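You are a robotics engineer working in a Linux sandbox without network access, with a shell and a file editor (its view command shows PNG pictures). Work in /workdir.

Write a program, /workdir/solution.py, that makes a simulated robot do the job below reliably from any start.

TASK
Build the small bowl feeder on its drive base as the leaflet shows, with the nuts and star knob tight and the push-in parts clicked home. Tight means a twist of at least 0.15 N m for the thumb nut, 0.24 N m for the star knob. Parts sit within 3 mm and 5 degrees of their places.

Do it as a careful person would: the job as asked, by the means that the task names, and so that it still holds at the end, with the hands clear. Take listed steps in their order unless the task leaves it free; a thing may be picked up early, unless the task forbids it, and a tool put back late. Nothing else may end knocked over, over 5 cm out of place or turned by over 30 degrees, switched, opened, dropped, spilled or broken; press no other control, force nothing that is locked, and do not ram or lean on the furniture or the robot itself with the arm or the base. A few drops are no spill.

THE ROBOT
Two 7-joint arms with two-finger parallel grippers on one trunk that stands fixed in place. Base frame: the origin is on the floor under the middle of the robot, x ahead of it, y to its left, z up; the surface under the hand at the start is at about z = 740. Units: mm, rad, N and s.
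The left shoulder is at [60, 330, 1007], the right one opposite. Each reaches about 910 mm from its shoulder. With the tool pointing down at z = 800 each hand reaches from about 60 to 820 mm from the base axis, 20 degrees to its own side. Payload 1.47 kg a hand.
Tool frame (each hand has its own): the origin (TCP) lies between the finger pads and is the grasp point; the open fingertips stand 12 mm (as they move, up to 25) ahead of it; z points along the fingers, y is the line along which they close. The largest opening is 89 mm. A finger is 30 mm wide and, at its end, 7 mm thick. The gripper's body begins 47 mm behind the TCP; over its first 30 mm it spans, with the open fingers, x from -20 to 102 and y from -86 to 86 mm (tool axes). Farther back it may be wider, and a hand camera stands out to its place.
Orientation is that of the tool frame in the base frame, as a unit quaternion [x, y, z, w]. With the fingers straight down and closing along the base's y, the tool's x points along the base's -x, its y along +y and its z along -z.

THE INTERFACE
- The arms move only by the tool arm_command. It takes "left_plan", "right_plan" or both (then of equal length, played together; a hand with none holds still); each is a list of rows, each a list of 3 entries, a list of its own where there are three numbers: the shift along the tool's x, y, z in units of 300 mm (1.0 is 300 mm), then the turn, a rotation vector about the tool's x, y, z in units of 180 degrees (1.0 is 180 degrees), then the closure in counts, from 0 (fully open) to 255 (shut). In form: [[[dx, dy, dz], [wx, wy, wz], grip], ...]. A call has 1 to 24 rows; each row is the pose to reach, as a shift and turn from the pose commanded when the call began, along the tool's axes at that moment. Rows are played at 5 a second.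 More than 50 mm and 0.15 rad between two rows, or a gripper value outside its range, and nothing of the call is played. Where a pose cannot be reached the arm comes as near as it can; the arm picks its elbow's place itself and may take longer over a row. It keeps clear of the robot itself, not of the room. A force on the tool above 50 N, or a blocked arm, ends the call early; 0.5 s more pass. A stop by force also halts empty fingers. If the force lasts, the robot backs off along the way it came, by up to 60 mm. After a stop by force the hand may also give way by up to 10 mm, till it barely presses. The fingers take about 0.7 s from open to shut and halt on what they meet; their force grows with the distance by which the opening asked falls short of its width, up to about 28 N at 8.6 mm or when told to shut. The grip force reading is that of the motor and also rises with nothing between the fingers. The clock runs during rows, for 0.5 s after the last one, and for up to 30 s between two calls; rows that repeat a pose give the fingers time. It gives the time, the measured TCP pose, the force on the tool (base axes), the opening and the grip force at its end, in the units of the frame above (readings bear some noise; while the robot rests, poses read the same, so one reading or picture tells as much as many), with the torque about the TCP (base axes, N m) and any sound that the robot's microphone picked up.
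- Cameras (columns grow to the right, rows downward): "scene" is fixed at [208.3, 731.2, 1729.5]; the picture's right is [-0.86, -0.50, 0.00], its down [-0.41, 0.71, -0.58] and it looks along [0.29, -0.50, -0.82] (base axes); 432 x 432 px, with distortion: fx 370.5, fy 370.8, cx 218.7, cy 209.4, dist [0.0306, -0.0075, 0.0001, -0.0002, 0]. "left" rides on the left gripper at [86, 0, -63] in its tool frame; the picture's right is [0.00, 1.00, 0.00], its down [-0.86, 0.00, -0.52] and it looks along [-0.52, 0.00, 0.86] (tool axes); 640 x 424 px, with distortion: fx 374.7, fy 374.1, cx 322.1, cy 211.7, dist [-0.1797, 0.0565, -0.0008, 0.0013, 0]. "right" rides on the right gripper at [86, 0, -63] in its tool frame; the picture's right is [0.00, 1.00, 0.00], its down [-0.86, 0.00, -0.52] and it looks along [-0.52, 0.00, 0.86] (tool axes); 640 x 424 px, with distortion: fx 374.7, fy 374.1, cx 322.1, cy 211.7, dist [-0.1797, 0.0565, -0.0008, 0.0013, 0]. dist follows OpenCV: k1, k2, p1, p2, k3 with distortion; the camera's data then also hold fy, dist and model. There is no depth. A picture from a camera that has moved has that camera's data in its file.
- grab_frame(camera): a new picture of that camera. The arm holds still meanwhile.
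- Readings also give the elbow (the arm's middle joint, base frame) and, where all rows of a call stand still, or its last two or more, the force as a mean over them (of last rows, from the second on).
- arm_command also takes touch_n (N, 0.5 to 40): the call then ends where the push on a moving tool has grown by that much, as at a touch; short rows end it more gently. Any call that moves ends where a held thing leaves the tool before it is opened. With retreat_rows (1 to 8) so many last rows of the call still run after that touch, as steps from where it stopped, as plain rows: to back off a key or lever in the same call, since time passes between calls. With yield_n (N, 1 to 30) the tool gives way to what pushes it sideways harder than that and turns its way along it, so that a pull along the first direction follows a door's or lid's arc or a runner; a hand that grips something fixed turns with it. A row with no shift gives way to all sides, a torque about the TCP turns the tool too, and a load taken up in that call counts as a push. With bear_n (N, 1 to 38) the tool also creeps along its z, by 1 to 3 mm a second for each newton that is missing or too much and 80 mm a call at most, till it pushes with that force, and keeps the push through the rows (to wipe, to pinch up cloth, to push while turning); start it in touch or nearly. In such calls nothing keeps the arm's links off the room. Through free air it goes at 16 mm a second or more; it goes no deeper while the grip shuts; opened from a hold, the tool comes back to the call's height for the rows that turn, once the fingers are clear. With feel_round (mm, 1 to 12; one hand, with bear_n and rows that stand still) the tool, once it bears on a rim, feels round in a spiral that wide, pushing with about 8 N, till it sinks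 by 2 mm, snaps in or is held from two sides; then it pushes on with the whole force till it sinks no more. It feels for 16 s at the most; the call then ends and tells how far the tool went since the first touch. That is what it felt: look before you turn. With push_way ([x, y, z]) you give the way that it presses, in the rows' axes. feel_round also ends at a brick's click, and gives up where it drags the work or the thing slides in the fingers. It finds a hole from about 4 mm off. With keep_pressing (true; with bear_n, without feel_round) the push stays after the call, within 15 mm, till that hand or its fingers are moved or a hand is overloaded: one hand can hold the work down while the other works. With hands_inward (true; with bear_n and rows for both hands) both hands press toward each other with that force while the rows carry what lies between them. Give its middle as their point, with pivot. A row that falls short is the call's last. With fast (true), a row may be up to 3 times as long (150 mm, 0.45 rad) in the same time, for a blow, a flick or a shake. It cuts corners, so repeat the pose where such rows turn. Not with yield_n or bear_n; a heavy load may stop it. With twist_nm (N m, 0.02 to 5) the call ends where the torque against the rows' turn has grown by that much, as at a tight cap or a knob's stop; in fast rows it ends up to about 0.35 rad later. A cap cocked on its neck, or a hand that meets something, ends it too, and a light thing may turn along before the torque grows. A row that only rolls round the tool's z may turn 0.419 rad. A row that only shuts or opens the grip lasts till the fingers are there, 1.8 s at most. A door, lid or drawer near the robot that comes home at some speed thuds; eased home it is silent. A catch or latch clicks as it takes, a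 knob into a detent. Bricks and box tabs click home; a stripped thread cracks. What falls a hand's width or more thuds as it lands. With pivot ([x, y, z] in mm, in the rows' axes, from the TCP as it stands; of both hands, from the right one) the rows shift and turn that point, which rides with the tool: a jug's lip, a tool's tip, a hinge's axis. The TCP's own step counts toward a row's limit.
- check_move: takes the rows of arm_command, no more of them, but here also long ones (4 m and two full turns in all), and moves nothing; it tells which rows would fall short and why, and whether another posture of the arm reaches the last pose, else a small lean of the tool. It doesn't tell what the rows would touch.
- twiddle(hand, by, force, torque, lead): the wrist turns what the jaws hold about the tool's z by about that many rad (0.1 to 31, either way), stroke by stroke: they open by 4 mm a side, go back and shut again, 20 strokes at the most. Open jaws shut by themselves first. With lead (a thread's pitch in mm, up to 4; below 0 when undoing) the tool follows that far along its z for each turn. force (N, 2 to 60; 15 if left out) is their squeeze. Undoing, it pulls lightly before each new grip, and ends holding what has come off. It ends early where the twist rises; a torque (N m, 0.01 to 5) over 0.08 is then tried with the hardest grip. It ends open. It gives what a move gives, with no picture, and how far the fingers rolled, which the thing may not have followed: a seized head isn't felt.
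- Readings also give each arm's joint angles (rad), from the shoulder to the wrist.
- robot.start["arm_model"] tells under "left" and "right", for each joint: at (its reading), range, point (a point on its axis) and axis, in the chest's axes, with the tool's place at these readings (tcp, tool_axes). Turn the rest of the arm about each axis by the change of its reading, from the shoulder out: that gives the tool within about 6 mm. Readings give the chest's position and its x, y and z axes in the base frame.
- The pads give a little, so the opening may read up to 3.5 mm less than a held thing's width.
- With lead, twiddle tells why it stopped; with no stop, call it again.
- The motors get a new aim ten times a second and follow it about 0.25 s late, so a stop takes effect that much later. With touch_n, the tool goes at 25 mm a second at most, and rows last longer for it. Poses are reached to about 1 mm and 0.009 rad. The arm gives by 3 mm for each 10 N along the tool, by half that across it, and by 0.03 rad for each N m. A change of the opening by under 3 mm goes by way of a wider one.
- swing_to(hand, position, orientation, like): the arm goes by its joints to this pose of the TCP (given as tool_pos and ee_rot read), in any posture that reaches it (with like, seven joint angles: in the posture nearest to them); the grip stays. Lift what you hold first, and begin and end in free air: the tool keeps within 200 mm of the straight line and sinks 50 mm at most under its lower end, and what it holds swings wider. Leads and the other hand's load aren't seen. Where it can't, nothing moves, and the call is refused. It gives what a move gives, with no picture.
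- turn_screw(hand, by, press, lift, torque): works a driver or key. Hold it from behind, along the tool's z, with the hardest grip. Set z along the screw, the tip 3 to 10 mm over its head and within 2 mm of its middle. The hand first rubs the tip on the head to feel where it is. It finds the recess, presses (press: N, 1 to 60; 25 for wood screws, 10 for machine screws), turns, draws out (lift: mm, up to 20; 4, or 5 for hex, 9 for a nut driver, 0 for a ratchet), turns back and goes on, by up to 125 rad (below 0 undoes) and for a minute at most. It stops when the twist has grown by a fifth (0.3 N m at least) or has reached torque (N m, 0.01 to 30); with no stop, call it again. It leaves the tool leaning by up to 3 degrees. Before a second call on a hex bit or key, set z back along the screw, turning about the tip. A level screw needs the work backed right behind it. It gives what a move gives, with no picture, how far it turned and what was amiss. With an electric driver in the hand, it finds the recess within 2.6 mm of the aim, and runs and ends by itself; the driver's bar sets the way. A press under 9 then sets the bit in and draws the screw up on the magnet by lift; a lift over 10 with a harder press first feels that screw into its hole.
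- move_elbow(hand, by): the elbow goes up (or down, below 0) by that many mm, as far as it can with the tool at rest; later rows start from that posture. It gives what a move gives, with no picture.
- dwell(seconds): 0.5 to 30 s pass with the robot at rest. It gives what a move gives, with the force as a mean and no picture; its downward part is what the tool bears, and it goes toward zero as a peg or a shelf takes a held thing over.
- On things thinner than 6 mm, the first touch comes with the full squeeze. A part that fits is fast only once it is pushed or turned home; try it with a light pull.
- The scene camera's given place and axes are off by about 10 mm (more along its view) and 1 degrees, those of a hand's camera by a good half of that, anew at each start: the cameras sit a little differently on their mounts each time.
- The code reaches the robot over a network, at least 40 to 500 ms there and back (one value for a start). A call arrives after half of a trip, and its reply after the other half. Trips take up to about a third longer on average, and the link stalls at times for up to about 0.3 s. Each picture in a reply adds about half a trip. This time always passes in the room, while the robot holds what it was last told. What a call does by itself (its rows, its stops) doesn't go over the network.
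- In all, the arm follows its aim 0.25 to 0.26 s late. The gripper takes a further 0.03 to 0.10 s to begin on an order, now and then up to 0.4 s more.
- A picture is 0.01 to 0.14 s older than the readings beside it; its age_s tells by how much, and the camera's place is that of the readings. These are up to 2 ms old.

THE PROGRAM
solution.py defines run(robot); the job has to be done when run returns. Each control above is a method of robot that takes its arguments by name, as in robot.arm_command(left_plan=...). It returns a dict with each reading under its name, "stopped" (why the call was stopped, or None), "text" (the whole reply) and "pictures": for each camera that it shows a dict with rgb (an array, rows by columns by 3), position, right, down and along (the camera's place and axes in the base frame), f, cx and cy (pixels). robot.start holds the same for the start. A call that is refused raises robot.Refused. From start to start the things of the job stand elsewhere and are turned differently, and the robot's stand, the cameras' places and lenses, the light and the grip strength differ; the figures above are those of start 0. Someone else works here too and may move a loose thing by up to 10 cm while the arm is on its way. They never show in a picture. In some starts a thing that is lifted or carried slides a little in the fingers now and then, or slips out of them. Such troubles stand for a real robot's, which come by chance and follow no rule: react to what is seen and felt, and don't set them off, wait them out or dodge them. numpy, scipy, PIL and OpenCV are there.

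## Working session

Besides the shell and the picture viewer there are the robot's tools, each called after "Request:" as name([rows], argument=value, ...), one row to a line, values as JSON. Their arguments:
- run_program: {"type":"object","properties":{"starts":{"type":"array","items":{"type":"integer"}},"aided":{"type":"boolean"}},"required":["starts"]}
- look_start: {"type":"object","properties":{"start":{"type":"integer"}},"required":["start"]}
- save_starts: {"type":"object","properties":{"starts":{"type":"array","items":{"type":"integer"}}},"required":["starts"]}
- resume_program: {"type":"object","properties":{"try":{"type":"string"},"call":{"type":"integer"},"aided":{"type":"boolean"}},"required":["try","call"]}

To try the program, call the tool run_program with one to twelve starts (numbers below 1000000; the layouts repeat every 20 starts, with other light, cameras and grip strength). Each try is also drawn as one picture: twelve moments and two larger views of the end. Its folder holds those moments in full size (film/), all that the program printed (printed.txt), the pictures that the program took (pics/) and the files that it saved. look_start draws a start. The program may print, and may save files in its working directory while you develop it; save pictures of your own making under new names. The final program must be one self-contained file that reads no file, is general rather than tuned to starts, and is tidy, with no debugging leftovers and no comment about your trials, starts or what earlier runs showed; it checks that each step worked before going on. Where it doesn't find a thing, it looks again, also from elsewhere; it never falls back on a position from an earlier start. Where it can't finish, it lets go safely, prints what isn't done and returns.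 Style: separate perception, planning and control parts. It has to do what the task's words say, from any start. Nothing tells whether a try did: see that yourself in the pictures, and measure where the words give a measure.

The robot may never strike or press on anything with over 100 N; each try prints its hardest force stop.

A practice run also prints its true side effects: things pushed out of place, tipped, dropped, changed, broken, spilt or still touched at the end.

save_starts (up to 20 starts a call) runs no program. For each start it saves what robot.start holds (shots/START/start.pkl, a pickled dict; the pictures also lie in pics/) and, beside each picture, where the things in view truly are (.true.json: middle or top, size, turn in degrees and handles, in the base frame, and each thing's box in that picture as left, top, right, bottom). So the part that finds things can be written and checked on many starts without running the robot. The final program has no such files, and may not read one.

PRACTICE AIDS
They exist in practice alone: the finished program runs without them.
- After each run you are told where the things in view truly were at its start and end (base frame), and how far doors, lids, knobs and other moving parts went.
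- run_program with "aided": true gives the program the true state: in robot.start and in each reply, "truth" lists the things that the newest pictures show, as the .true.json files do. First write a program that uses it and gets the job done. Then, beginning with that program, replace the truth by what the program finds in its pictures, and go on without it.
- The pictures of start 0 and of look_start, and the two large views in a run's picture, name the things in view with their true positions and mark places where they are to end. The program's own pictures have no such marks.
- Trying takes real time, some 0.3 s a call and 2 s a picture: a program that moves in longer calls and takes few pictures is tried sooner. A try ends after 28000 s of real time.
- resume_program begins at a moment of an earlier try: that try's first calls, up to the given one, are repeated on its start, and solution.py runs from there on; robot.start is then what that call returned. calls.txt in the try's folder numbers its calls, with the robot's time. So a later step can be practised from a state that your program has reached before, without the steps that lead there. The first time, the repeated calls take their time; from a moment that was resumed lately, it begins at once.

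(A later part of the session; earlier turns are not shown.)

```bash
cd /workdir && ls -la . src dev runs && cat src/00_head.py src/10_solids.py
```

```text
.:
total 64
drwxr-xr-x  9 agent agent  4096 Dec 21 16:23 .
drwxr-xr-x 22 root  root   4096 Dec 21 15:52 ..
drwxr-xr-x  2 agent agent  4096 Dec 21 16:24 dev
drwxr-xr-x  2 agent agent  4096 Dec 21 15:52 pics
drwxr-xr-x  7 agent agent  4096 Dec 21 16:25 runs
drwxr-xr-x 22 agent agent  4096 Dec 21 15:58 shots
-rw-r--r--  1 agent agent 22173 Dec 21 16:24 solution.py
drwxr-xr-x  2 agent agent  4096 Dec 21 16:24 src
drwxr-xr-x  3 agent agent  4096 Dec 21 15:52 start0
drwxr-xr-x  2 agent agent  4096 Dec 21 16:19 v

dev:
total 304
drwxr-xr-x 2 agent agent   4096 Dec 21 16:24 .
drwxr-xr-x 9 agent agent   4096 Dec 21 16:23 ..
-rw-r--r-- 1 agent agent   3128 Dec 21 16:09 ba.py
-rw-r--r-- 1 agent agent 232627 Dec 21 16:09 ba4.pkl
-rw-r--r-- 1 agent agent   1522 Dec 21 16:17 base.pkl
-rw-r--r-- 1 agent agent   1161 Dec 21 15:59 cam.py
-rw-r--r-- 1 agent agent   2556 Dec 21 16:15 data.py
-rw-r--r-- 1 agent agent    659 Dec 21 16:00 e1.py
-rw-r--r-- 1 agent agent   2284 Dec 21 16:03 e2.py
-rw-r--r-- 1 agent agent   2358 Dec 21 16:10 e3.py
-rw-r--r-- 1 agent agent   2907 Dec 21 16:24 e4.py
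-rw-r--r-- 1 agent agent   4369 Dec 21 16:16 fitdims.py
-rw-r--r-- 1 agent agent    227 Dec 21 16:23 lib.py
-rw-r--r-- 1 agent agent   1769 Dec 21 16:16 m_base.py
-rw-r--r-- 1 agent agent   4008 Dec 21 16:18 m_parts.py
-rw-r--r-- 1 agent agent   1294 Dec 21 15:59 mot.py
-rw-r--r-- 1 agent agent   3842 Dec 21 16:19 t.py
-rw-r--r-- 1 agent agent   2361 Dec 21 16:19 t2.py
-rw-r--r-- 1 agent agent    196 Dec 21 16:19 x5.pkl

runs:
total 28
drwxr-xr-x 7 agent agent 4096 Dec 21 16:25 .
drwxr-xr-x 9 agent agent 4096 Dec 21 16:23 ..
drwxr-xr-x 4 agent agent 4096 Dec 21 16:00 002_start0
drwxr-xr-x 4 agent agent 4096 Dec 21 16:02 003_start0
drwxr-xr-x 4 agent agent 4096 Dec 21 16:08 004_start0
drwxr-xr-x 4 agent agent 4096 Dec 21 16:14 005_start9
drwxr-xr-x 4 agent agent 4096 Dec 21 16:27 006_start1

src:
total 40
drwxr-xr-x 2 agent agent 4096 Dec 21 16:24 .
drwxr-xr-x 9 agent agent 4096 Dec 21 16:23 ..
-rw-r--r-- 1 agent agent 1796 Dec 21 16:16 00_head.py
-rw-r--r-- 1 agent agent 4233 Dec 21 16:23 10_solids.py
-rw-r--r-- 1 agent agent 4890 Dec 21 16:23 20_kit.py
-rw-r--r-- 1 agent agent 3115 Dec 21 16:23 50_kinematics.py
-rw-r--r-- 1 agent agent 5232 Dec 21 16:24 55_clearance.py
"""Builds the small bowl feeder on its drive base.

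The file has five parts: the shapes of the kit, perception (finding those shapes in
the hand cameras' pictures), planning (reach and clearance), control (moving, gripping,
fitting, screwing) and the job itself. Lengths are in mm, angles in rad, forces in N,
and poses are 4 x 4 matrices in the robot's base frame.
"""
import itertools
from dataclasses import dataclass, field

import cv2
import numpy as np
from scipy.spatial.transform import Rotation

PI = np.pi
TABLE_Z = 740.0
UP = np.array([0.0, 0.0, 1.0])


def pose(position=(0, 0, 0), turn=(0, 0, 0)):
    """A pose from a position and a rotation vector."""
    result = np.eye(4)
    result[:3, :3] = cv2.Rodrigues(np.asarray(turn, float))[0]
    result[:3, 3] = position
    return result


def upright(x=0.0, y=0.0, z=0.0, yaw=0.0):
    c, s = np.cos(yaw), np.sin(yaw)
    return np.array([[c, -s, 0, x], [s, c, 0, y], [0, 0, 1, z], [0, 0, 0, 1.0]])


def inverse(frame):
    result = np.eye(4)
    result[:3, :3] = frame[:3, :3].T
    result[:3, 3] = -frame[:3, 3] @ frame[:3, :3]
    return result


def place(frame, points):
    """Points given in a frame, as seen from outside it."""
    return np.asarray(points, float) @ frame[:3, :3].T + frame[:3, 3]


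def shifted(frame, by):
    result = frame.copy()
    result[:3, 3] += by
    return result


def rotation_vector(frame):
    return Rotation.from_matrix(frame[:3, :3]).as_rotvec()


def yaw_of(frame):
    return np.arctan2(frame[1, 0], frame[0, 0])


def wrap(angle, period=2 * PI):
    return (angle + period / 2) % period - period / 2


def unit(vectors):
    return vectors / np.maximum(np.linalg.norm(vectors, axis=-1, keepdims=True), 1e-9)


def distance(a, b):
    return float(np.linalg.norm(a[:3, 3] - b[:3, 3]))


# ======================================================================================
# Shapes
# ======================================================================================

def circle(radius, z, x=0.0, y=0.0, sides=24, start=0.0):
    angle = start + np.arange(sides) * 2 * PI / sides
    return np.c_[x + radius * np.cos(angle), y + radius * np.sin(angle), np.full(sides, z)]


def oblong(length, width, z, x=0.0, y=0.0):
    return np.array([[1, 1, 0], [-1, 1, 0], [-1, -1, 0], [1, -1, 0]]) * [length / 2, width / 2, 0] + [x, y, z]


class Solid:
    """A convex body between two level outlines, with the rims of any holes in its top."""
    closed = True

    def __init__(self, foot, head, colour, smooth=False, holes=()):
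        self.foot, self.head, self.colour, self.smooth, self.holes = foot, head, colour, smooth, holes
        sides = unit(np.cross(np.roll(foot, -1, 0) - foot, head - foot))
        self.normals = np.vstack([sides, UP, -UP])
        self.offsets = (self.normals * np.vstack([foot, head[:1], foot[:1]])).sum(1)

    def moved(self, frame):
        return Solid(place(frame, self.foot), place(frame, self.head), self.colour, self.smooth,
                     [place(frame, hole) for hole in self.holes])

    def edges(self):
        """Rows of: start, end, and the normals of the two faces where only an outline shows."""
        rows = [np.c_[ring, np.roll(ring, -1, 0), np.zeros((len(ring), 6))]
                for ring in (self.foot, self.head, *self.holes)]
        sides = self.normals[:-2] * self.smooth
        return np.vstack(rows + [np.c_[self.foot, self.head, sides, np.roll(sides, 1, 0)]])

    def hides(self, points, eye):
        """Whether the body lies between each point and the eye."""
        outside = points @ self.normals.T - self.offsets + 0.25
        growth = (eye - points) @ self.normals.T
        crossing = -outside / np.where(np.abs(growth) < 1e-9, 1e-9, growth)
        enters = np.where(growth < 0, crossing, 0).max(1)
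        leaves = np.where(growth >= 0, crossing, 1).min(1)
        return enters < leaves

    def skin(self, spacing):
        """Points spread over the sides and the top."""
        def steps(a, b):
            return int(np.linalg.norm(a - b, axis=-1).max() / spacing) + 2
        rings = np.stack([self.foot, self.head])
        after = np.roll(rings, -1, 1)
        foot, head = np.hstack(np.linspace(rings, after, steps(rings, after) - 1, endpoint=False))
        inner = np.broadcast_to(head.mean(0), head.shape) if self.closed else head
        points = np.vstack([*np.linspace(foot, head, steps(foot, head)), *np.linspace(head, inner, steps(head, inner))])
        return points[np.unique(np.round(points / (0.7 * spacing)), axis=0, return_index=True)[1]]


class Wall(Solid):
    """The thin side of an open vessel, seen from above."""
    closed = False

    def hides(self, points, eye):
        inner, z = np.hypot(*self.holes[0][0, :2]), self.head[0, 2]
        at_rim = points + (eye - points) * ((z - points[:, 2]) / (eye[2] - points[:, 2]))[:, None]
        return super().hides(points, eye) & (np.hypot(*at_rim[:, :2].T) > inner)


class Lobed(Solid):
    """A body with a wavy outline, which hides what its round core hides."""

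    def hides(self, points, eye):
        (r0, z0), (r1, z1) = ((np.hypot(*ring[:, :2].T).min(), ring[0, 2]) for ring in (self.foot, self.head))
        return drum(r0, z0, z1, self.colour, top=r1).hides(points, eye)


def block(length, width, z0, z1, colour, x=0.0, y=0.0, holes=()):
    return Solid(oblong(length, width, z0, x, y), oblong(length, width, z1, x, y), colour, holes=holes)


def drum(radius, z0, z1, colour, x=0.0, y=0.0, top=None, bore=None, sides=24):
    holes = [circle(bore, z1, x, y, sides)] if bore else []
    return Solid(circle(radius, z0, x, y, sides), circle(top or radius, z1, x, y, sides), colour, True, holes)


def socket(length, width, wall, z0, z1, colour, x=0.0, y=0.0):
    """Four walls round a pocket of the given size."""
    return block(length + 2 * wall, width + 2 * wall, z0, z1, colour, x, y, [oblong(length, width, z1, x, y)])


def thrice(*solids):
    return [solid.moved(upright(yaw=k * 2 * PI / 3)) for k in range(3) for solid in solids]
```

```bash
cd /workdir && cat src/20_kit.py src/50_kinematics.py src/55_clearance.py dev/e4.py
```

```text
@dataclass(eq=False)
class Shape:
    """A kind of thing. Its frame has the origin under its axis, on the face that it stands on."""
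    name: str
    solids: list
    key: str                # the colour by which it is first noticed
    fold: int = 1           # how many turns about z look the same; 0 for a round thing

    def __post_init__(self):
        self.edges = np.vstack([solid.edges() for solid in self.solids])
        self.corners = np.vstack([ring for solid in self.solids for ring in (solid.foot, solid.head)])
        self.radius = np.hypot(*self.corners[:, :2].T).max()
        self.height = self.corners[:, 2].max()
        self.skin = np.vstack([solid.skin(3.0 if self.radius < 100 else 5.0) for solid in self.solids])


def lobes(radius, depth, z):
    ring = circle(1.0, z, sides=36)
    ring[:, :2] *= (radius + depth * np.cos(np.arange(36) * PI / 3))[:, None]
    return ring


BASE = Shape("drive base", [
    block(198.3, 293.5, 0, 11.8, "grey", -10.2, -57.4),
    drum(78, 11.8, 37.1, "blue", sides=64), drum(78, 37.1, 40.2, "blue", top=75, sides=64),
    *thrice(socket(23.05, 35.05, 3.7, 40.2, 52.9, "blue", 52)),
    drum(10.9, 40.2, 112.5, "metal"), drum(10.9, 112.5, 114.5, "metal", top=8.7),
    block(139.4, 55.5, 11.8, 44.6, "cream", 14, -170),
    drum(2.9, 44.6, 58, "metal", -32, -170),
    drum(9.7, 44.6, 57, "dark", 13, -170, bore=6.3),
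    socket(22.8, 28.8, 2.75, 44.6, 53.5, "dark", 58, -170),
    socket(14.75, 14.75, 3.75, 11.8, 43.9, "metal", 35, -105),
    *[drum(12.1, 11.8, 31.9, "metal", -91.6, y, bore=9.25) for y in (-85, -155)]], "blue")
RACK = Shape("rack", [block(36, 199, 0, 2, "grey"), block(35.7, 159.8, 2, 26.3, "wood")], "wood", 2)
LEAFLET = Shape("leaflet", [Solid(oblong(195, 420, 0, 97.5), oblong(3, 420, 257, 149), "cream")], "cream")

KNOB = Shape("speed knob", [drum(11.8, 0, 17, "yellow")], "yellow", 0)
FUSE = Shape("fuse", [drum(5.5, 0, 13, "metal"), drum(8.2, 13, 27, "red")], "red", 0)
RELAY = Shape("relay", [block(21.4, 27.3, 0, 7, "dark"), block(21.4, 27.3, 7, 35.5, "blue")], "blue", 2)
COIL = Shape("magnet coil", [drum(24, 0, 2.2, "dark", sides=32), drum(21.8, 2.2, 53.4, "orange", sides=32),
                             drum(24, 53.4, 55.6, "metal", bore=11.8, sides=32)], "orange", 0)
SPRING = Shape("spring pack", [
    block(33.1, 21.5, 0, 22, "metal"), Solid(oblong(5.8, 19, 22, -6.7), oblong(5.8, 19, 62.5, 6.9), "blue"),
    block(21.7, 21.7, 62.5, 76, "metal", 7.1), drum(2.85, 76, 96.3, "metal", 7.1, sides=12)], "blue")
PLATE = Shape("armature plate", [
    *thrice(block(18, 20.7, 0, 7.9, "red", 37), drum(12.4, 0, 7.9, "red", 52.4, bore=4.05)),
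    drum(30.9, 0, 7.9, "red", sides=32), drum(18.8, 7.9, 31.9, "red"),
    Solid(circle(11.4, 31.9, sides=6, start=0.134), circle(11.4, 39.8, sides=6, start=0.134), "metal"),
    drum(3.9, 39.8, 65.8, "metal", sides=12)], "red", 3)
NUT = Shape("thumb nut", [drum(10.65, 0, 14.8, "yellow", bore=3.7)], "yellow", 0)
BOWL = Shape("feeder bowl", [
    drum(70, 0, 6, "green", sides=48),
    Solid(circle(20.9, 6), circle(20.9, 9.8), "grey", True, [circle(12.2, 9.8, sides=6, start=PI / 6)]),
    Wall(circle(79, 0, sides=64), circle(79.3, 45, sides=64), "any", True, [circle(77, 45, sides=64)]),
    block(52, 17.1, 45.4, 47.4, "yellow", 25.9, -75.6), block(52, 2, 47.4, 54, "yellow", 25.9, -83.1)], "green")
CONE = Shape("centre cone", [drum(26, 0, 7.5, "cream", sides=32),
                             drum(26, 7.5, 11.7, "cream", top=11.2, bore=4.6, sides=32)], "cream", 0)
STAR = Shape("star knob", [
    drum(8.6, 0, 16.5, "yellow"), Lobed(lobes(17.2, 1.3, 16.5), lobes(17.6, 1.35, 26.8), "dark", True),
    Lobed(lobes(17.6, 1.35, 26.8), lobes(14.9, 1.2, 29.7), "dark", True)], "dark", 6)
PILLAR = Shape("rail pillar", [drum(8, 0, 165.8, "grey"), drum(3.85, 165.8, 177.6, "grey", sides=12)], "grey", 0)
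RAIL = Shape("feed rail", [
    block(123.7, 37.9, 0, 8.4, "metal", 0, 7.1, [circle(4.75, 8.4, x) for x in (-35, 35)]),
    socket(15.2, 12.4, 2.55, 8.4, 16, "metal", 0, -1.4),
    *[block(123.7, 6.8, 8.4, 16.4, "grey", 0, y) for y in (10.55, 22.6)]], "grey")
SENSOR = Shape("rail sensor", [block(14.5, 11.3, 0, 30, "orange")], "orange", 2)
POST = Shape("square post", [block(13.4, 13.4, 0, 180, "dark")], "dark", 4)
SWITCH = Shape("level switch", [
    block(27.5, 27.5, 0, 44, "green"), block(50.5, 5.8, 36.2, 39.6, "grey", 39),
    block(2.4, 22.1, 1.2, 37.3, "metal", 65.4)], "green")

LOOSE = {KNOB: 1, FUSE: 1, RELAY: 1, COIL: 1, SPRING: 3, PLATE: 1, NUT: 3, BOWL: 1, CONE: 1, STAR: 1,
         RAIL: 1, SENSOR: 1, SWITCH: 1}


@dataclass(eq=False)
class Thing:
    shape: Shape
    pose: np.ndarray
    score: float = 1.0      # how well the pictures bear it out
    fitted: bool = False    # whether it is part of the feeder or the bench

    @property
    def middle(self):
        return place(self.pose, [0, 0, self.shape.height / 2])


# ======================================================================================
# Planning
# ======================================================================================

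def pointing_down(position, yaw, lean=0.0):
    """The tool pointing down. At yaw 0 its camera looks ahead; lean tips the fingers that way."""
    return upright(*position, yaw) @ pose(turn=(0, PI - lean, 0))


def tool_yaw(tool):
    return np.arctan2(-tool[0, 1], tool[1, 1])


class Arm:
    """The kinematics of one arm, in the posture with the elbow up."""
    REST = np.array([0.0, 0.0, 0.0, 1.8, 0.0, 1.34, 0.0])
    FREE = [0, 1, 3, 4, 5, 6]
    STRAIGHTEST = 0.62      # the elbow's angle, a little short of full stretch

    def __init__(self, model, chest):
        self.at = np.array(model["at"])
        self.limits = np.array(model["range"])
        self.points = place(chest, model["point"])
        self.axes = np.array(model["axis"]) @ chest[:3, :3].T
        self.tool = np.eye(4)
        self.tool[:3] = np.c_[np.transpose(model["tool_axes"]), model["tcp"]]
        self.tool = chest @ self.tool
        self.shoulder = self.points[1]
        self.sense = np.sign(self.axes[0, 2])

    def forward(self, joints):
        """The tool's pose, and a point on each joint's axis with that axis."""
        frame, points, axes = np.eye(4), [], []
        for point, axis, turn in zip(self.points, self.axes, joints - self.at):
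            points.append(place(frame, point))
            axes.append(frame[:3, :3] @ axis)
            step = pose(turn=axis * turn)
            step[:3, 3] = point - step[:3, :3] @ point
            frame = frame @ step
        return frame @ self.tool, np.array(points), np.array(axes)

    def polar(self, tool):
        """Bearing and distance from the shoulder, and the wrist's roll (0 with the camera outward)."""
        dx, dy = tool[:2, 3] - self.shoulder[:2]
        bearing = np.arctan2(dy, dx)
        return bearing, np.hypot(dx, dy), wrap(tool_yaw(tool) - bearing - PI)

    def solve(self, tool):
        """The joint angles for a pose of the tool, or None where it is out of reach."""
        bearing, reach, roll = self.polar(tool)
        if reach > 880:
            return None
        joints = self.REST.copy()
        joints[[0, 6]] = self.sense * bearing, -self.sense * roll
        for _ in range(25):
            now, points, axes = self.forward(joints)
            turn = cv2.Rodrigues(tool[:3, :3] @ now[:3, :3].T)[0].ravel()
            error = np.r_[(tool[:3, 3] - now[:3, 3]) / 300, turn]
            if np.abs(error).max() < 2e-3:
                margin = np.minimum(joints - self.limits[:, 0], self.limits[:, 1] - joints)
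                return joints if margin.min() > 0.05 and margin[6] > 0.25 and joints[5] > 0.3 else None
            slope = np.c_[np.cross(axes, now[:3, 3] - points) / 300, axes][self.FREE]
            step = np.linalg.solve(slope @ slope.T + 1e-3 * np.eye(6), slope @ error)
            joints[self.FREE] += step * min(1.0, 0.5 / np.abs(step).max())
            joints[3] = max(joints[3], self.STRAIGHTEST)
        return None


FULL_OPENING = 88.8
FINGER_HALF_WIDTH = 15.5


def fingertip(opening):
    """How far the fingertips stand ahead of the TCP; they swing on links."""
    return np.sqrt(55.0 ** 2 - (opening / 2 - 9.0) ** 2) - 30.3


def gripper_boxes(opening):
    """The hand as boxes in the tool's frame: x from, to, y from, to, z from, to; mirrored in y."""
    y, z, x = opening / 2, fingertip(opening), FINGER_HALF_WIDTH
    return np.array([
        [-x, x, y, y + 7, z - 11, z], [-x, x, y, y + 13.5, z - 42, z - 11], [-x, x, y - 2, y + 18, z - 55, z - 42],
        [-13, 13, y - 2, y + 30, z - 90, z - 50], [-13, 13, y - 2, y + 51, z - 100, z - 59],
        [-25, 25, -55, 55, -90, -47], [-33, 33, -56, 56, -120, -90], [-42, 42, -56, 56, -290, -120],
        [-56, -28, -25, 25, -122, -85], [70, 114, -20, 20, -105, -58], [30, 90, -8, 8, -135, -90]])


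def box_distance(points, boxes):
    """The least distance between any point and any box; below 0 where one lies inside."""
    middles, halves = (boxes[:, 1::2] + boxes[:, ::2]) / 2, (boxes[:, 1::2] - boxes[:, ::2]) / 2
    least = np.inf
    for middle, half in zip(middles, halves):
        over = np.abs(points - middle) - half
        worst = over.max(1)
        over = over[worst < least]
        if len(over):
            least = min(least, worst.min() if worst.min() < 0 else np.linalg.norm(np.maximum(over, 0), axis=1).min())
    return least


class Obstacles:
    """The surfaces that a hand has to keep off."""
    AMPLE = 30.0
    LINK_RADIUS = 55.0

    def __init__(self, things):
        self.points = np.vstack([place(thing.pose, thing.shape.skin) for thing in things] + [np.zeros((1, 3))])

    def clearance(self, tool, opening, load=None):
        """The gap round the hand and round a load given as a shape and its pose in the hand."""
        near = np.hypot(*(self.points[:, :2] - tool[:2, 3]).T) < 260
        points = self.points[near & (self.points[:, 2] > tool[2, 3] - (230 if load else 65))]
        if not len(points):
            return self.AMPLE
        local = place(inverse(tool), points)
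        local[:, 1] = np.abs(local[:, 1])
        gap = min(self.AMPLE, box_distance(local, gripper_boxes(opening)))
        if load:
            bounds = np.c_[load.shape.corners.min(0), load.shape.corners.max(0)].reshape(1, 6)
            gap = min(gap, box_distance(place(inverse(tool @ load.pose), points), bounds))
        return gap

    def arm_clearance(self, arm, joints):
        """The gap round the forearm and the wrist."""
        elbow, wrist, flange = arm.forward(joints)[1][[3, 5, 6]]
        points = self.points[self.points[:, 2] > min(elbow[2], wrist[2], flange[2]) - self.LINK_RADIUS - self.AMPLE]
        gap = self.AMPLE
        for start, end in ((elbow, wrist), (wrist, flange)) if len(points) else ():
            part = np.clip((points - start) @ (end - start) / np.sum((end - start) ** 2), 0, 1)
            away = np.linalg.norm(points - start - part[:, None] * (end - start), axis=1)
            gap = min(gap, away.min() - self.LINK_RADIUS)
        return gap


def straight(start, goal, step=45.0, turn_step=0.13):
    """Poses along the direct way, the goal included."""
    turn = rotation_vector(inverse(start) @ goal)
    count = max(1, int(np.ceil(max(distance(start, goal) / step, np.linalg.norm(turn) / turn_step))))
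    return [shifted(start @ pose(turn=turn * k / count), (goal[:3, 3] - start[:3, 3]) * k / count)
            for k in range(1, count + 1)]


def tool_lean(tool):
    yaw = tool_yaw(tool)
    return np.arcsin(tool[0, 2] * np.cos(yaw) + tool[1, 2] * np.sin(yaw))


def sweep(arm, start, goal, height):
    """A level way round the shoulder on which the wrist rolls within its range."""
    ends = np.array([(*arm.polar(tool), tool_lean(tool)) for tool in (start, goal)])
    bearing, reach, roll, lean = np.abs(ends[1] - ends[0])
    turn = abs((ends[1] - ends[0])[[0, 2]].sum())
    count = int(max(np.hypot(bearing * ends[:, 1].max(), reach) / 44, np.hypot(turn, lean) / 0.13)) + 1
    return [pointing_down([*(arm.shoulder[:2] + reach * np.array([np.cos(bearing), np.sin(bearing)])), height],
                          bearing + roll + PI, lean)
            for bearing, reach, roll, lean in np.linspace(ends[0], ends[1], count + 1)]


def plan_route(arm, obstacles, start, goal, opening, load=None):
    """Up, across at the lowest height that is well clear of everything, and down."""
    hang = max(start[2, 3] - place(start @ load.pose, load.shape.corners)[:, 2].min() if load else 0.0, 28.0)
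    lowest = max(start[2, 3], goal[2, 3], TABLE_Z + 115 + hang)
    for height in np.arange(lowest, max(lowest + 1, TABLE_Z + 330 + hang), 25.0):
        across = sweep(arm, start, goal, height)
        if all(obstacles.clearance(tool, opening, load) > 20 for tool in across):
            postures = [arm.solve(tool) for tool in across[::3]]
            if all(joints is None or obstacles.arm_clearance(arm, joints) > 10 for joints in postures):
                break
    way = straight(start, across[0]) + across[:1] if distance(start, across[0]) > 3 else []
    for tool in across[1:]:
        way += straight(way[-1] if way else start, tool, 48.0, 0.14)
    return way + way[-1:] + straight(way[-1], goal)


class H:
    def __init__(s,robot,side,st):
        s.r=robot; s.side=side; s.st=st; s.arm=Arm(robot.start['arm_model'][side],pose(robot.start['chest position']))
    @property
    def tool(s):
        l=s.st['last']; T=np.eye(4); T[:3,:3]=Rotation.from_quat(l[s.side+'_ee_rot']).as_matrix(); T[:3,3]=l[s.side+'_tool_pos']; return T
    def play(s,way):
        way=way+way[-1:]
        while way:
            now=inverse(s.tool); part,way=way[:22],way[22:]
            part=straight(s.tool,part[0],48,.14)+part[1:]
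            rows=[[((now@T)[:3,3]/300).tolist(),(rotation_vector(now@T)/PI).tolist(),0] for T in part]
            s.st['last']=s.r.arm_command(**{s.side+'_plan':rows})
    def go(s,T):
        s.play(plan_route(s.arm,Obstacles([]),s.tool,T,88)); 
        print(s.side,T[:3,3].round(),round(distance(T,s.tool),1),s.st['last'][s.side+'_joint angles'],s.st['last']['stopped'])
def run(robot):
    import json
    st={'last':robot.start}; log=[]; blue=[]
    def snap(h,tag):
        r=robot.grab_frame(camera=h.side); l=st['last']
        log.append(dict(tag=tag,hand=h.side,truth=r.get('truth'),**{k:v for k,v in l.items() if k not in('pictures','text','truth')}))
        p=r['pictures'][h.side]; im=p['rgb'].astype(float)
        m=((im[...,2]>1.5*im[...,0])&(im[...,2]>1.2*im[...,1])).astype('u1'); m[330:]=0
        n,lab,s,ce=cv2.connectedComponentsWithStats(m)
        for k in range(1,n):
            if s[k,4]>5000 and s[k,4]>0.55*s[k,2]*s[k,3] and .7<s[k,2]/s[k,3]<1.5:
                d=p['along']+p['right']*(ce[k,0]-p['cx'])/p['f']+p['down']*(ce[k,1]-p['cy'])/p['f']
                blue.append(p['position']+d*(775-p['position'][2])/d[2])
    hands=[H(robot,s,st) for s in('left','right')]
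    def park(h): return pointing_down([330,430*np.sign(h.arm.shoulder[1]),1100],np.sign(h.arm.shoulder[1])*PI*.75)
    for h in hands:
        T=park(h); t0=st['last']['t']
        st['last']=robot.swing_to(hand=h.side,position=T[:3,3].tolist(),orientation=Rotation.from_matrix(T[:3,:3]).as_quat().tolist(),like=h.arm.solve(T).tolist())
        print('swing',st['last']['t']-t0,h.arm.solve(T),st['last'][h.side+'_joint angles'])
    for h in hands:
        s=np.sign(h.arm.shoulder[1])
        for y,yaw in ((386,1),(66,1),(254,-1),(574,-1)):
            h.go(pointing_down([510,s*y,1080],s*yaw*PI/2)); snap(h,'survey')
        h.go(park(h))
    c=np.median(blue,0); print(blue)
    for h in hands:
        s=np.sign(h.arm.shoulder[1]); B=c+[-10,-45,0]
        for roll,lean in ((2.1,0),(0,-.25),(-2.1,.1)):
            b=np.arctan2(*(B[:2]-h.arm.shoulder[:2])[::-1])
            T=pointing_down([0,0,0],b+PI+roll*s,lean); al=T[:3,:3]@[-.518,0,.855]; cam=T[:3,:3]@[86,0,-63]
            T[:3,3]=B+al*((975+cam[2]-B[2])/al[2])-cam
            if h.arm.solve(T) is None: print('no'); continue
            h.go(T); snap(h,'base')
        h.go(park(h))
    json.dump(log,open('log.json','w'))
```

```bash
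cd /workdir && cat dev/lib.py dev/cam.py dev/data.py dev/fitdims.py dev/m_base.py; cat runs/006_start1/printed.txt; ls runs/006_start1/pics | head -40
```

```text
import glob, sys, json, pickle, os, time
sys.path.insert(0,'/workdir/dev')
for _f in sorted(glob.glob('/workdir/src/*.py')): exec(compile(open(_f).read(),_f,'exec'))
np.set_printoptions(precision=2,suppress=True,linewidth=200)
import numpy as np, cv2, json
class Cam:
    def __init__(s, p):
        s.p=np.array(p['position'],float)
        R=np.array([p['right'],p['down'],p['along']],float).T
        u,_,vt=np.linalg.svd(R); s.R=u@vt
        s.K=np.array([[p['f'],0,p['cx']],[0,p.get('fy',p['f']),p['cy']],[0,0,1.]])
        s.d=np.array(p.get('dist',[0]*5),float)
        s.rgb=p.get('rgb')
    def proj(s,P):
        P=np.atleast_2d(P).astype(float); c=(P-s.p)@s.R
        return cv2.projectPoints(c,np.zeros(3),np.zeros(3),s.K,s.d)[0].reshape(-1,2)
    def rays(s,uv):
        uv=np.atleast_2d(uv).astype(float)
        n=cv2.undistortPointsIter(uv.reshape(-1,1,2),s.K,s.d,None,None,(3,40,1e-9)).reshape(-1,2)
        d=np.c_[n,np.ones(len(n))]@s.R.T
        return d/np.linalg.norm(d,axis=1,keepdims=True)
    def plane(s,uv,z):
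        d=s.rays(uv); return s.p+d*((z-s.p[2])/d[:,2])[:,None]
def load(path):
    p=json.load(open(path+'.json')); p['rgb']=cv2.imread(path+'.png')[:,:,::-1].copy(); return Cam(p)
def tri(obs):
    A=np.zeros((3,3));b=np.zeros(3)
    for c,uv in obs:
        d=c.rays(uv)[0]; M=np.eye(3)-np.outer(d,d); A+=M; b+=M@c.p
    return np.linalg.solve(A,b)
import glob, json, os, sys
sys.path.insert(0,'/workdir/dev')
from cam import *
from scipy.spatial.transform import Rotation as Rot
np.set_printoptions(precision=2,suppress=True,linewidth=200)
def loadrun(d):
    log=json.load(open(d+'/log.json'))
    fs=[f[:-4] for f in sorted(glob.glob(d+'/pics/*.png')) if not os.path.basename(f).startswith('000')]
    assert len(fs)==len(log),(len(fs),len(log))
    out=[]
    for f,l in zip(fs,log):
        c=load(f); c.log=l; c.tag=l['tag']; c.hand=l['hand']; c.f=f; out.append(c)
    return out
def sheet(ims,cols,path,scale=1):
    ims=[cv2.resize(i,None,fx=scale,fy=scale,interpolation=cv2.INTER_CUBIC if scale>1 else cv2.INTER_AREA) for i in ims]
    h=max(i.shape[0] for i in ims); w=max(i.shape[1] for i in ims)
    ims=[cv2.copyMakeBorder(i,0,h-i.shape[0],0,w-i.shape[1],cv2.BORDER_CONSTANT) for i in ims]
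    while len(ims)%cols: ims.append(np.zeros_like(ims[0]))
    cv2.imwrite(path,np.vstack([np.hstack(ims[r:r+cols]) for r in range(0,len(ims),cols)])[:,:,::-1])
def corrected(C,x):
    for c in C:
        c.p=c.p+c.R@np.array(x[:3]); c.R=c.R@Rot.from_rotvec(np.array(x[3:6])/100).as_matrix()
    return C
def gridview(c,box,s=3):
    im=cv2.resize(c.rgb[box[1]:box[3],box[0]:box[2]],None,fx=s,fy=s,interpolation=cv2.INTER_CUBIC)
    return im
def planeview(c,O,U,V,ur,vr,res=0.25,grid=10,gamma=0.7):
    us=np.arange(ur[0],ur[1],res); vs=np.arange(vr[0],vr[1],res)
    A,B=np.meshgrid(us,vs); P=np.array(O)+A.reshape(-1,1)*np.array(U)+B.reshape(-1,1)*np.array(V)
    q=(P-c.p)@c.R; n=q[:,:2]/np.maximum(q[:,2:],1); r2=(n**2).sum(1); k1,k2,p1,p2,_=c.d; f=1+k1*r2+k2*r2*r2
    u=(n[:,0]*f+2*p1*n[:,0]*n[:,1]+p2*(r2+2*n[:,0]**2))*c.K[0,0]+c.K[0,2]; v=(n[:,1]*f+p1*(r2+2*n[:,1]**2)+2*p2*n[:,0]*n[:,1])*c.K[1,1]+c.K[1,2]
    im=cv2.remap((255*(c.rgb/255.)**gamma).astype('u1'),u.reshape(A.shape).astype('f4'),v.reshape(A.shape).astype('f4'),cv2.INTER_CUBIC)
    ov=im.copy()
    for a in np.arange(np.ceil(ur[0]/grid)*grid,ur[1],grid):
        x=int(round((a-ur[0])/res)); cv2.line(ov,(x,0),(x,im.shape[0]),(255,255,0) if a else (255,0,0),1)
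        if (a/grid)%2==0: cv2.putText(im,'%d'%a,(x+1,11),0,.4,(255,0,255),1); cv2.putText(ov,'%d'%a,(x+1,11),0,.4,(255,0,255),1)
    for a in np.arange(np.ceil(vr[0]/grid)*grid,vr[1],grid):
        y=int(round((a-vr[0])/res)); cv2.line(ov,(0,y),(im.shape[1],y),(255,255,0) if a else (255,0,0),1)
        if (a/grid)%2==0: cv2.putText(im,'%d'%a,(1,y-2),0,.4,(255,0,255),1); cv2.putText(ov,'%d'%a,(1,y-2),0,.4,(255,0,255),1)
    return cv2.addWeighted(im,.7,ov,.3,0)
import sys; sys.path.insert(0,'/workdir/dev')
from data import *
exec(open('/workdir/src/00_head.py').read()); exec(open('/workdir/src/10_solids.py').read())
def prj(c,P,x=None):
    p,R=c.p,c.R
    if x is not None: p=p+R@x[:3]; R=R@cv2.Rodrigues(np.array(x[3:6])/100)[0]
    q=(P-p)@R; n=q[:,:2]/np.maximum(q[:,2:],1); r2=(n**2).sum(1); k1,k2,p1,p2,_=c.d
    s=1; ex=np.zeros(4)
    if x is not None and len(x)>6: ex=x[6:10]
    k1=k1+ex[3]/100
    f=1+k1*r2+k2*r2*r2
    return np.c_[(n[:,0]*f+2*p1*n[:,0]*n[:,1]+p2*(r2+2*n[:,0]**2))*(c.K[0,0]+ex[0])+c.K[0,2]+ex[1],(n[:,1]*f+p1*(r2+2*n[:,1]**2)+2*p2*n[:,0]*n[:,1])*(c.K[1,1]+ex[0])+c.K[1,2]+ex[2]]
def fingermask(uv):
    u=np.abs(uv[:,0]-322); return ~((uv[:,1]>280)&(u>110)&(u<200+(uv[:,1]-280)*.75))
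def samples(c,solids,F,x,sp=3):
    E=np.vstack([s.edges() for s in solids]); eye=place(inverse(F),c.p+c.R@x[:3])
    v=eye-E[:,:3]; keep=np.where((E[:,6:9]*v).sum(1)*(E[:,9:12]*v).sum(1)<=0)[0]
    a=prj(c,place(F,E[keep,:3]),x); b=prj(c,place(F,E[keep,3:6]),x)
    n=np.clip(np.round(np.linalg.norm(a-b,axis=1)/sp),1,60).astype(int)
    idx=np.repeat(keep,n); fr=np.concatenate([(np.arange(k)+.5)/k for k in n])[:,None]
    P=E[idx,:3]*(1-fr)+E[idx,3:6]*fr
    ok=np.ones(len(P),bool)
    for s in solids: ok&=~s.hides(P,eye)
    uv=prj(c,place(F,P),x); ok&=(uv[:,0]>8)&(uv[:,0]<632)&(uv[:,1]>8)&(uv[:,1]<416)&fingermask(uv)
    idx,fr,P,uv=idx[ok],fr[ok],P[ok],uv[ok]
    t=unit(prj(c,place(F,P+unit(E[idx,3:6]-E[idx,:3])*.1),x)-uv)
    return idx,fr,uv,np.c_[-t[:,1],t[:,0]]
def measure(c,uv,n,sig):
    if not hasattr(c,'img'): c.img=cv2.GaussianBlur(c.rgb.astype('f4'),(0,0),0.6)
    R=max(2.,2.2*sig); s=np.arange(-R-.5,R+.51,.25); t=np.c_[n[:,1],-n[:,0]]
    pr=0
    for k in (-1,0,1):
        q=(uv+t*k)[:,None]+n[:,None]*s[None,:,None]
        pr=pr+cv2.remap(c.img,q[...,0].astype('f4'),q[...,1].astype('f4'),cv2.INTER_CUBIC)/3
    g=np.linalg.norm(pr[:,4:]-pr[:,:-4],axis=2); s=s[2:-2]
    pk=np.zeros_like(g); m=(g[:,1:-1]>=g[:,:-2])&(g[:,1:-1]>g[:,2:]); pk[:,1:-1]=np.where(m,g[:,1:-1],0)
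    sc=pk/(pk+30)*np.exp(-.5*(s/sig)**2); j=np.clip(sc.argmax(1),1,len(s)-2); i=np.arange(len(j))
    a,b,d=g[i,j-1],g[i,j],g[i,j+1]; off=s[j]+.25*np.clip(.5*(a-d)/np.minimum(a-2*b+d,-1e-6),-1,1)
    return off,np.where(sc.max(1)>0,b*b/(b*b+15**2),0)
def fitdims(C,build,D,free,x=None,xfree=(),sigs=(3,2,2,1.5,1,1,.8,.8),prior=3.):
    x=np.zeros(10) if x is None else np.r_[x,np.zeros(10-len(x))]; D=dict(D); D0=dict(D)
    def geo(D):
        s=build(D); return s,np.vstack([a.edges() for a in s]),upright(D['X'],D['Y'],740+D.get('Z',0),np.radians(D['yaw']))
    for sig in sigs:
        S,E,F=geo(D); obs=[]
        for c in C:
            idx,fr,uv,n=samples(c,S,F,x)
            if len(idx)<3: continue
            off,w=measure(c,uv,n,sig); obs.append((c,idx,fr,uv,n,off,w))
        def pred(E,F,x): return np.concatenate([((prj(c,place(F,E[i,:3]*(1-f)+E[i,3:6]*f),x)-uv)*n).sum(1) for c,i,f,uv,n,_,_ in obs])
        J=[]
        for k in free:
            D2=dict(D); D2[k]+=.01; J.append(pred(*geo(D2)[1:],x)/.01)
        for k in xfree:
            x2=x.copy(); x2[k]+=.01; J.append(pred(E,F,x2)/.01)
        J=np.array(J).T; r=np.concatenate([o[5] for o in obs]); w=np.concatenate([o[6] for o in obs]); d=np.zeros(J.shape[1])
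        for _ in range(6):
            W=w/(1+((r-J@d)/(.5*sig))**2)**2
            H=J.T@(J*W[:,None])+np.eye(len(d))/prior**2*5; d=np.linalg.solve(H,J.T@(W*r))
        for k,a in zip(free,d): D[k]+=a
        for k,a in zip(xfree,d[len(free):]): x[k]+=a
    sd=np.sqrt(np.diag(np.linalg.inv(H)))
    print('  '.join('%s=%.2f%s'%(k,D[k],'?' if s>.25 else '') for k,s in zip(free,sd)),'| x',x,'| med res %.2f'%np.median(abs(r[w>.5])))
    return D,x
def overlay(c,build,D,x=None,size=420,pad=10):
    x=np.zeros(10) if x is None else np.r_[x,np.zeros(10-len(x))]
    F=upright(D['X'],D['Y'],740+D.get('Z',0),np.radians(D['yaw']))
    _,_,uv,_=samples(c,build(D),F,x,2)
    if len(uv)==0: return np.zeros((size,size,3),'u1')
    m=(uv.min(0)+uv.max(0))/2; s=size/((uv.max(0)-uv.min(0)).max()+2*pad)
    M=np.array([[s,0,size/2-m[0]*s],[0,s,size/2-m[1]*s]])
    im=cv2.warpAffine((255*(c.rgb/255.)**.7).astype('u1'),M,(size,size),flags=cv2.INTER_CUBIC)
    for p in uv*s+M[:,2]: cv2.circle(im,tuple(np.round(p*16).astype(int)),14,(255,0,255),-1,cv2.LINE_AA,4)
    return im
from fitdims import *
def base(D):
    class d: pass
    d.__dict__  # noqa
    g=D.get
    return [block(g('pl'),g('pw'),0,g('ph'),'grey',g('px'),g('py')),
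      drum(g('dr'),g('ph'),g('dh')-g('dc'),'blue',sides=64), drum(g('dr'),g('dh')-g('dc'),g('dh'),'blue',top=g('dr')-g('dc2'),sides=64),
      drum(g('cr'),g('dh'),g('ch')-2,'dark'),drum(g('cr'),g('ch')-2,g('ch'),'dark',top=g('cr2')),
      *thrice(socket(g('kl'),g('kw'),g('kt'),g('dh'),g('kh'),'blue',g('kx'),g('ky'))),
      block(g('bl'),g('bw'),g('ph'),g('bh'),'cream',g('bx'),g('by')),
      drum(g('sr'),g('bh'),g('sh'),'grey',g('sx'),g('sy')),
      drum(g('fr'),g('bh'),g('fh'),'dark',g('fx'),g('fy'),bore=g('fb')),
      socket(g('rl'),g('rw'),g('rt'),g('bh'),g('rh'),'dark',g('rx'),g('ry')),
      socket(g('ql'),g('ql'),g('qt'),g('ph'),g('qh'),'dark',g('qx'),g('qy')),
      drum(g('tr'),g('ph'),g('th'),'dark',g('t1x'),g('t1y'),bore=g('tb')),drum(g('tr'),g('ph'),g('th'),'dark',g('t2x'),g('t2y'),bore=g('tb'))]
D=dict(X=529.3,Y=155.8,yaw=0,pl=198,pw=290,ph=10,px=-10,py=-57,dr=76,dh=36,dc=2,dc2=2,cr=11,cr2=9,ch=112,kl=23,kw=32,kt=4,kh=48,kx=54,ky=0,
 bl=138,bw=50,bh=45,bx=13.5,by=-170,sr=3,sh=58,sx=-32,sy=-170,fr=9.5,fh=54,fx=13,fy=-170,fb=6.5,rl=23,rw=29,rt=3,rh=51,rx=57,ry=-170,ql=15,qt=3.5,qh=43,qx=35,qy=-105,tr=12.5,th=27,t1x=-93.3,t1y=-85,t2x=-93.3,t2y=-155,tb=8.5)
if __name__=='__main__':
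    import pickle
    C=loadrun('runs/004_start0')[:22]; x=pickle.load(open('dev/ba4.pkl','rb'))[0]
    D,x=fitdims(C,base,D,list(D),x,sigs=(3,3,2,2,1.5))
    D,x=fitdims(C,base,D,list(D),x,range(6),sigs=(1.5,1,1,.8,.8))
    fitdims(C,base,D,list(D),x,range(10),sigs=(1,1,.8,.8))
    pickle.dump((D,x),open('dev/base.pkl','wb'))
    sheet([overlay(C[i],base,D,x,850) for i in (12,15)],2,'v/a.png')
swing 2.5 [-3.54545015e-01 -6.35821711e-01  0.00000000e+00  2.22003491e+00
 -1.73203491e-05  1.55719023e+00 -1.13977531e+00] [-0.328, -0.639, -0.021, 2.222, -0.009, 1.557, -1.131]
swing 2.5999999999999996 [-3.55078109e-01 -6.35528591e-01  0.00000000e+00  2.22013666e+00
 -1.82816075e-05  1.55703898e+00 -1.14051427e+00] [-0.328, -0.635, -0.017, 2.222, -0.01, 1.555, -1.126]
left [ 510.  386. 1080.] 1.4 [-0.117, -0.087, -0.005, 1.817, 0.0, 1.41, -1.691] None
left [ 510.   66. 1080.] 1.3 [0.246, 0.166, 0.319, 1.525, -0.051, 1.464, -1.0] None
left [ 510.  254. 1080.] 1.5 [0.08, -0.077, 0.086, 1.799, 0.007, 1.419, 1.738] None
left [ 510.  574. 1080.] 1.8 [-0.267, 0.126, -0.248, 1.566, 0.03, 1.457, 1.056] None
left [ 330.  430. 1100.] 0.9 [0.014, -0.653, -0.244, 2.21, -0.147, 1.578, -0.969] None
right [ 510. -386. 1080.] 3.0 [-0.113, -0.086, -0.005, 1.805, -0.003, 1.422, -1.689] None
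right [ 510.  -66. 1080.] 1.4 [0.244, 0.162, 0.319, 1.531, -0.052, 1.459, -1.007] None
right [ 510. -254. 1080.] 1.8 [0.075, -0.075, 0.089, 1.803, 0.012, 1.415, 1.731] None
right [ 510. -574. 1080.] 2.9 [-0.269, 0.119, -0.246, 1.571, 0.026, 1.452, 1.052] None
right [ 330. -430. 1100.] 1.0 [0.01, -0.654, -0.241, 2.208, -0.143, 1.578, -0.967] None
[array([579.47838911,  25.821112  , 775.        ]), array([577.98660021, -17.79358516, 775.        ])]
left [576.  32. 975.] 1.1 [0.354, 0.44, 0.218, 1.443, -0.096, 1.269, 2.051] None
left [583. -52. 975.] 0.7 [0.173, 0.478, 0.579, 1.538, -0.332, 0.96, 0.202] None
left [478. -81. 975.] 1.3 [0.073, 0.548, 0.977, 1.529, -0.562, 1.307, -1.604] None
left [ 330.  430. 1100.] 0.9 [-0.866, -0.691, 0.33, 2.217, 0.209, 1.587, -1.393] None
right [ 568. -114.  975.] 1.5 [0.164, 0.281, 0.272, 1.677, -0.08, 1.192, 2.035] None
right [584. -32. 975.] 2.5 [-0.023, 0.305, 0.604, 1.766, -0.236, 0.874, 0.155] None
right [483.   9. 975.] 0.4 [-0.143, 0.358, 0.993, 1.744, -0.422, 1.21, -1.644] None
right [ 330. -430. 1100.] 3.7 [-0.84, -0.691, 0.309, 2.213, 0.194, 1.59, -1.375] None
000_left.json
000_left.png
000_right.json
000_right.png
000_scene.json
000_scene.png
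005_left.json
005_left.png
008_left.json
008_left.png
012_left.json
012_left.png
015_left.json
015_left.png
020_right.json
020_right.png
023_right.json
023_right.png
027_right.json
027_right.png
030_right.json
030_right.png
037_left.json
037_left.png
040_left.json
040_left.png
042_left.json
042_left.png
050_right.json
050_right.png
053_right.json
053_right.png
056_right.json
056_right.png
```

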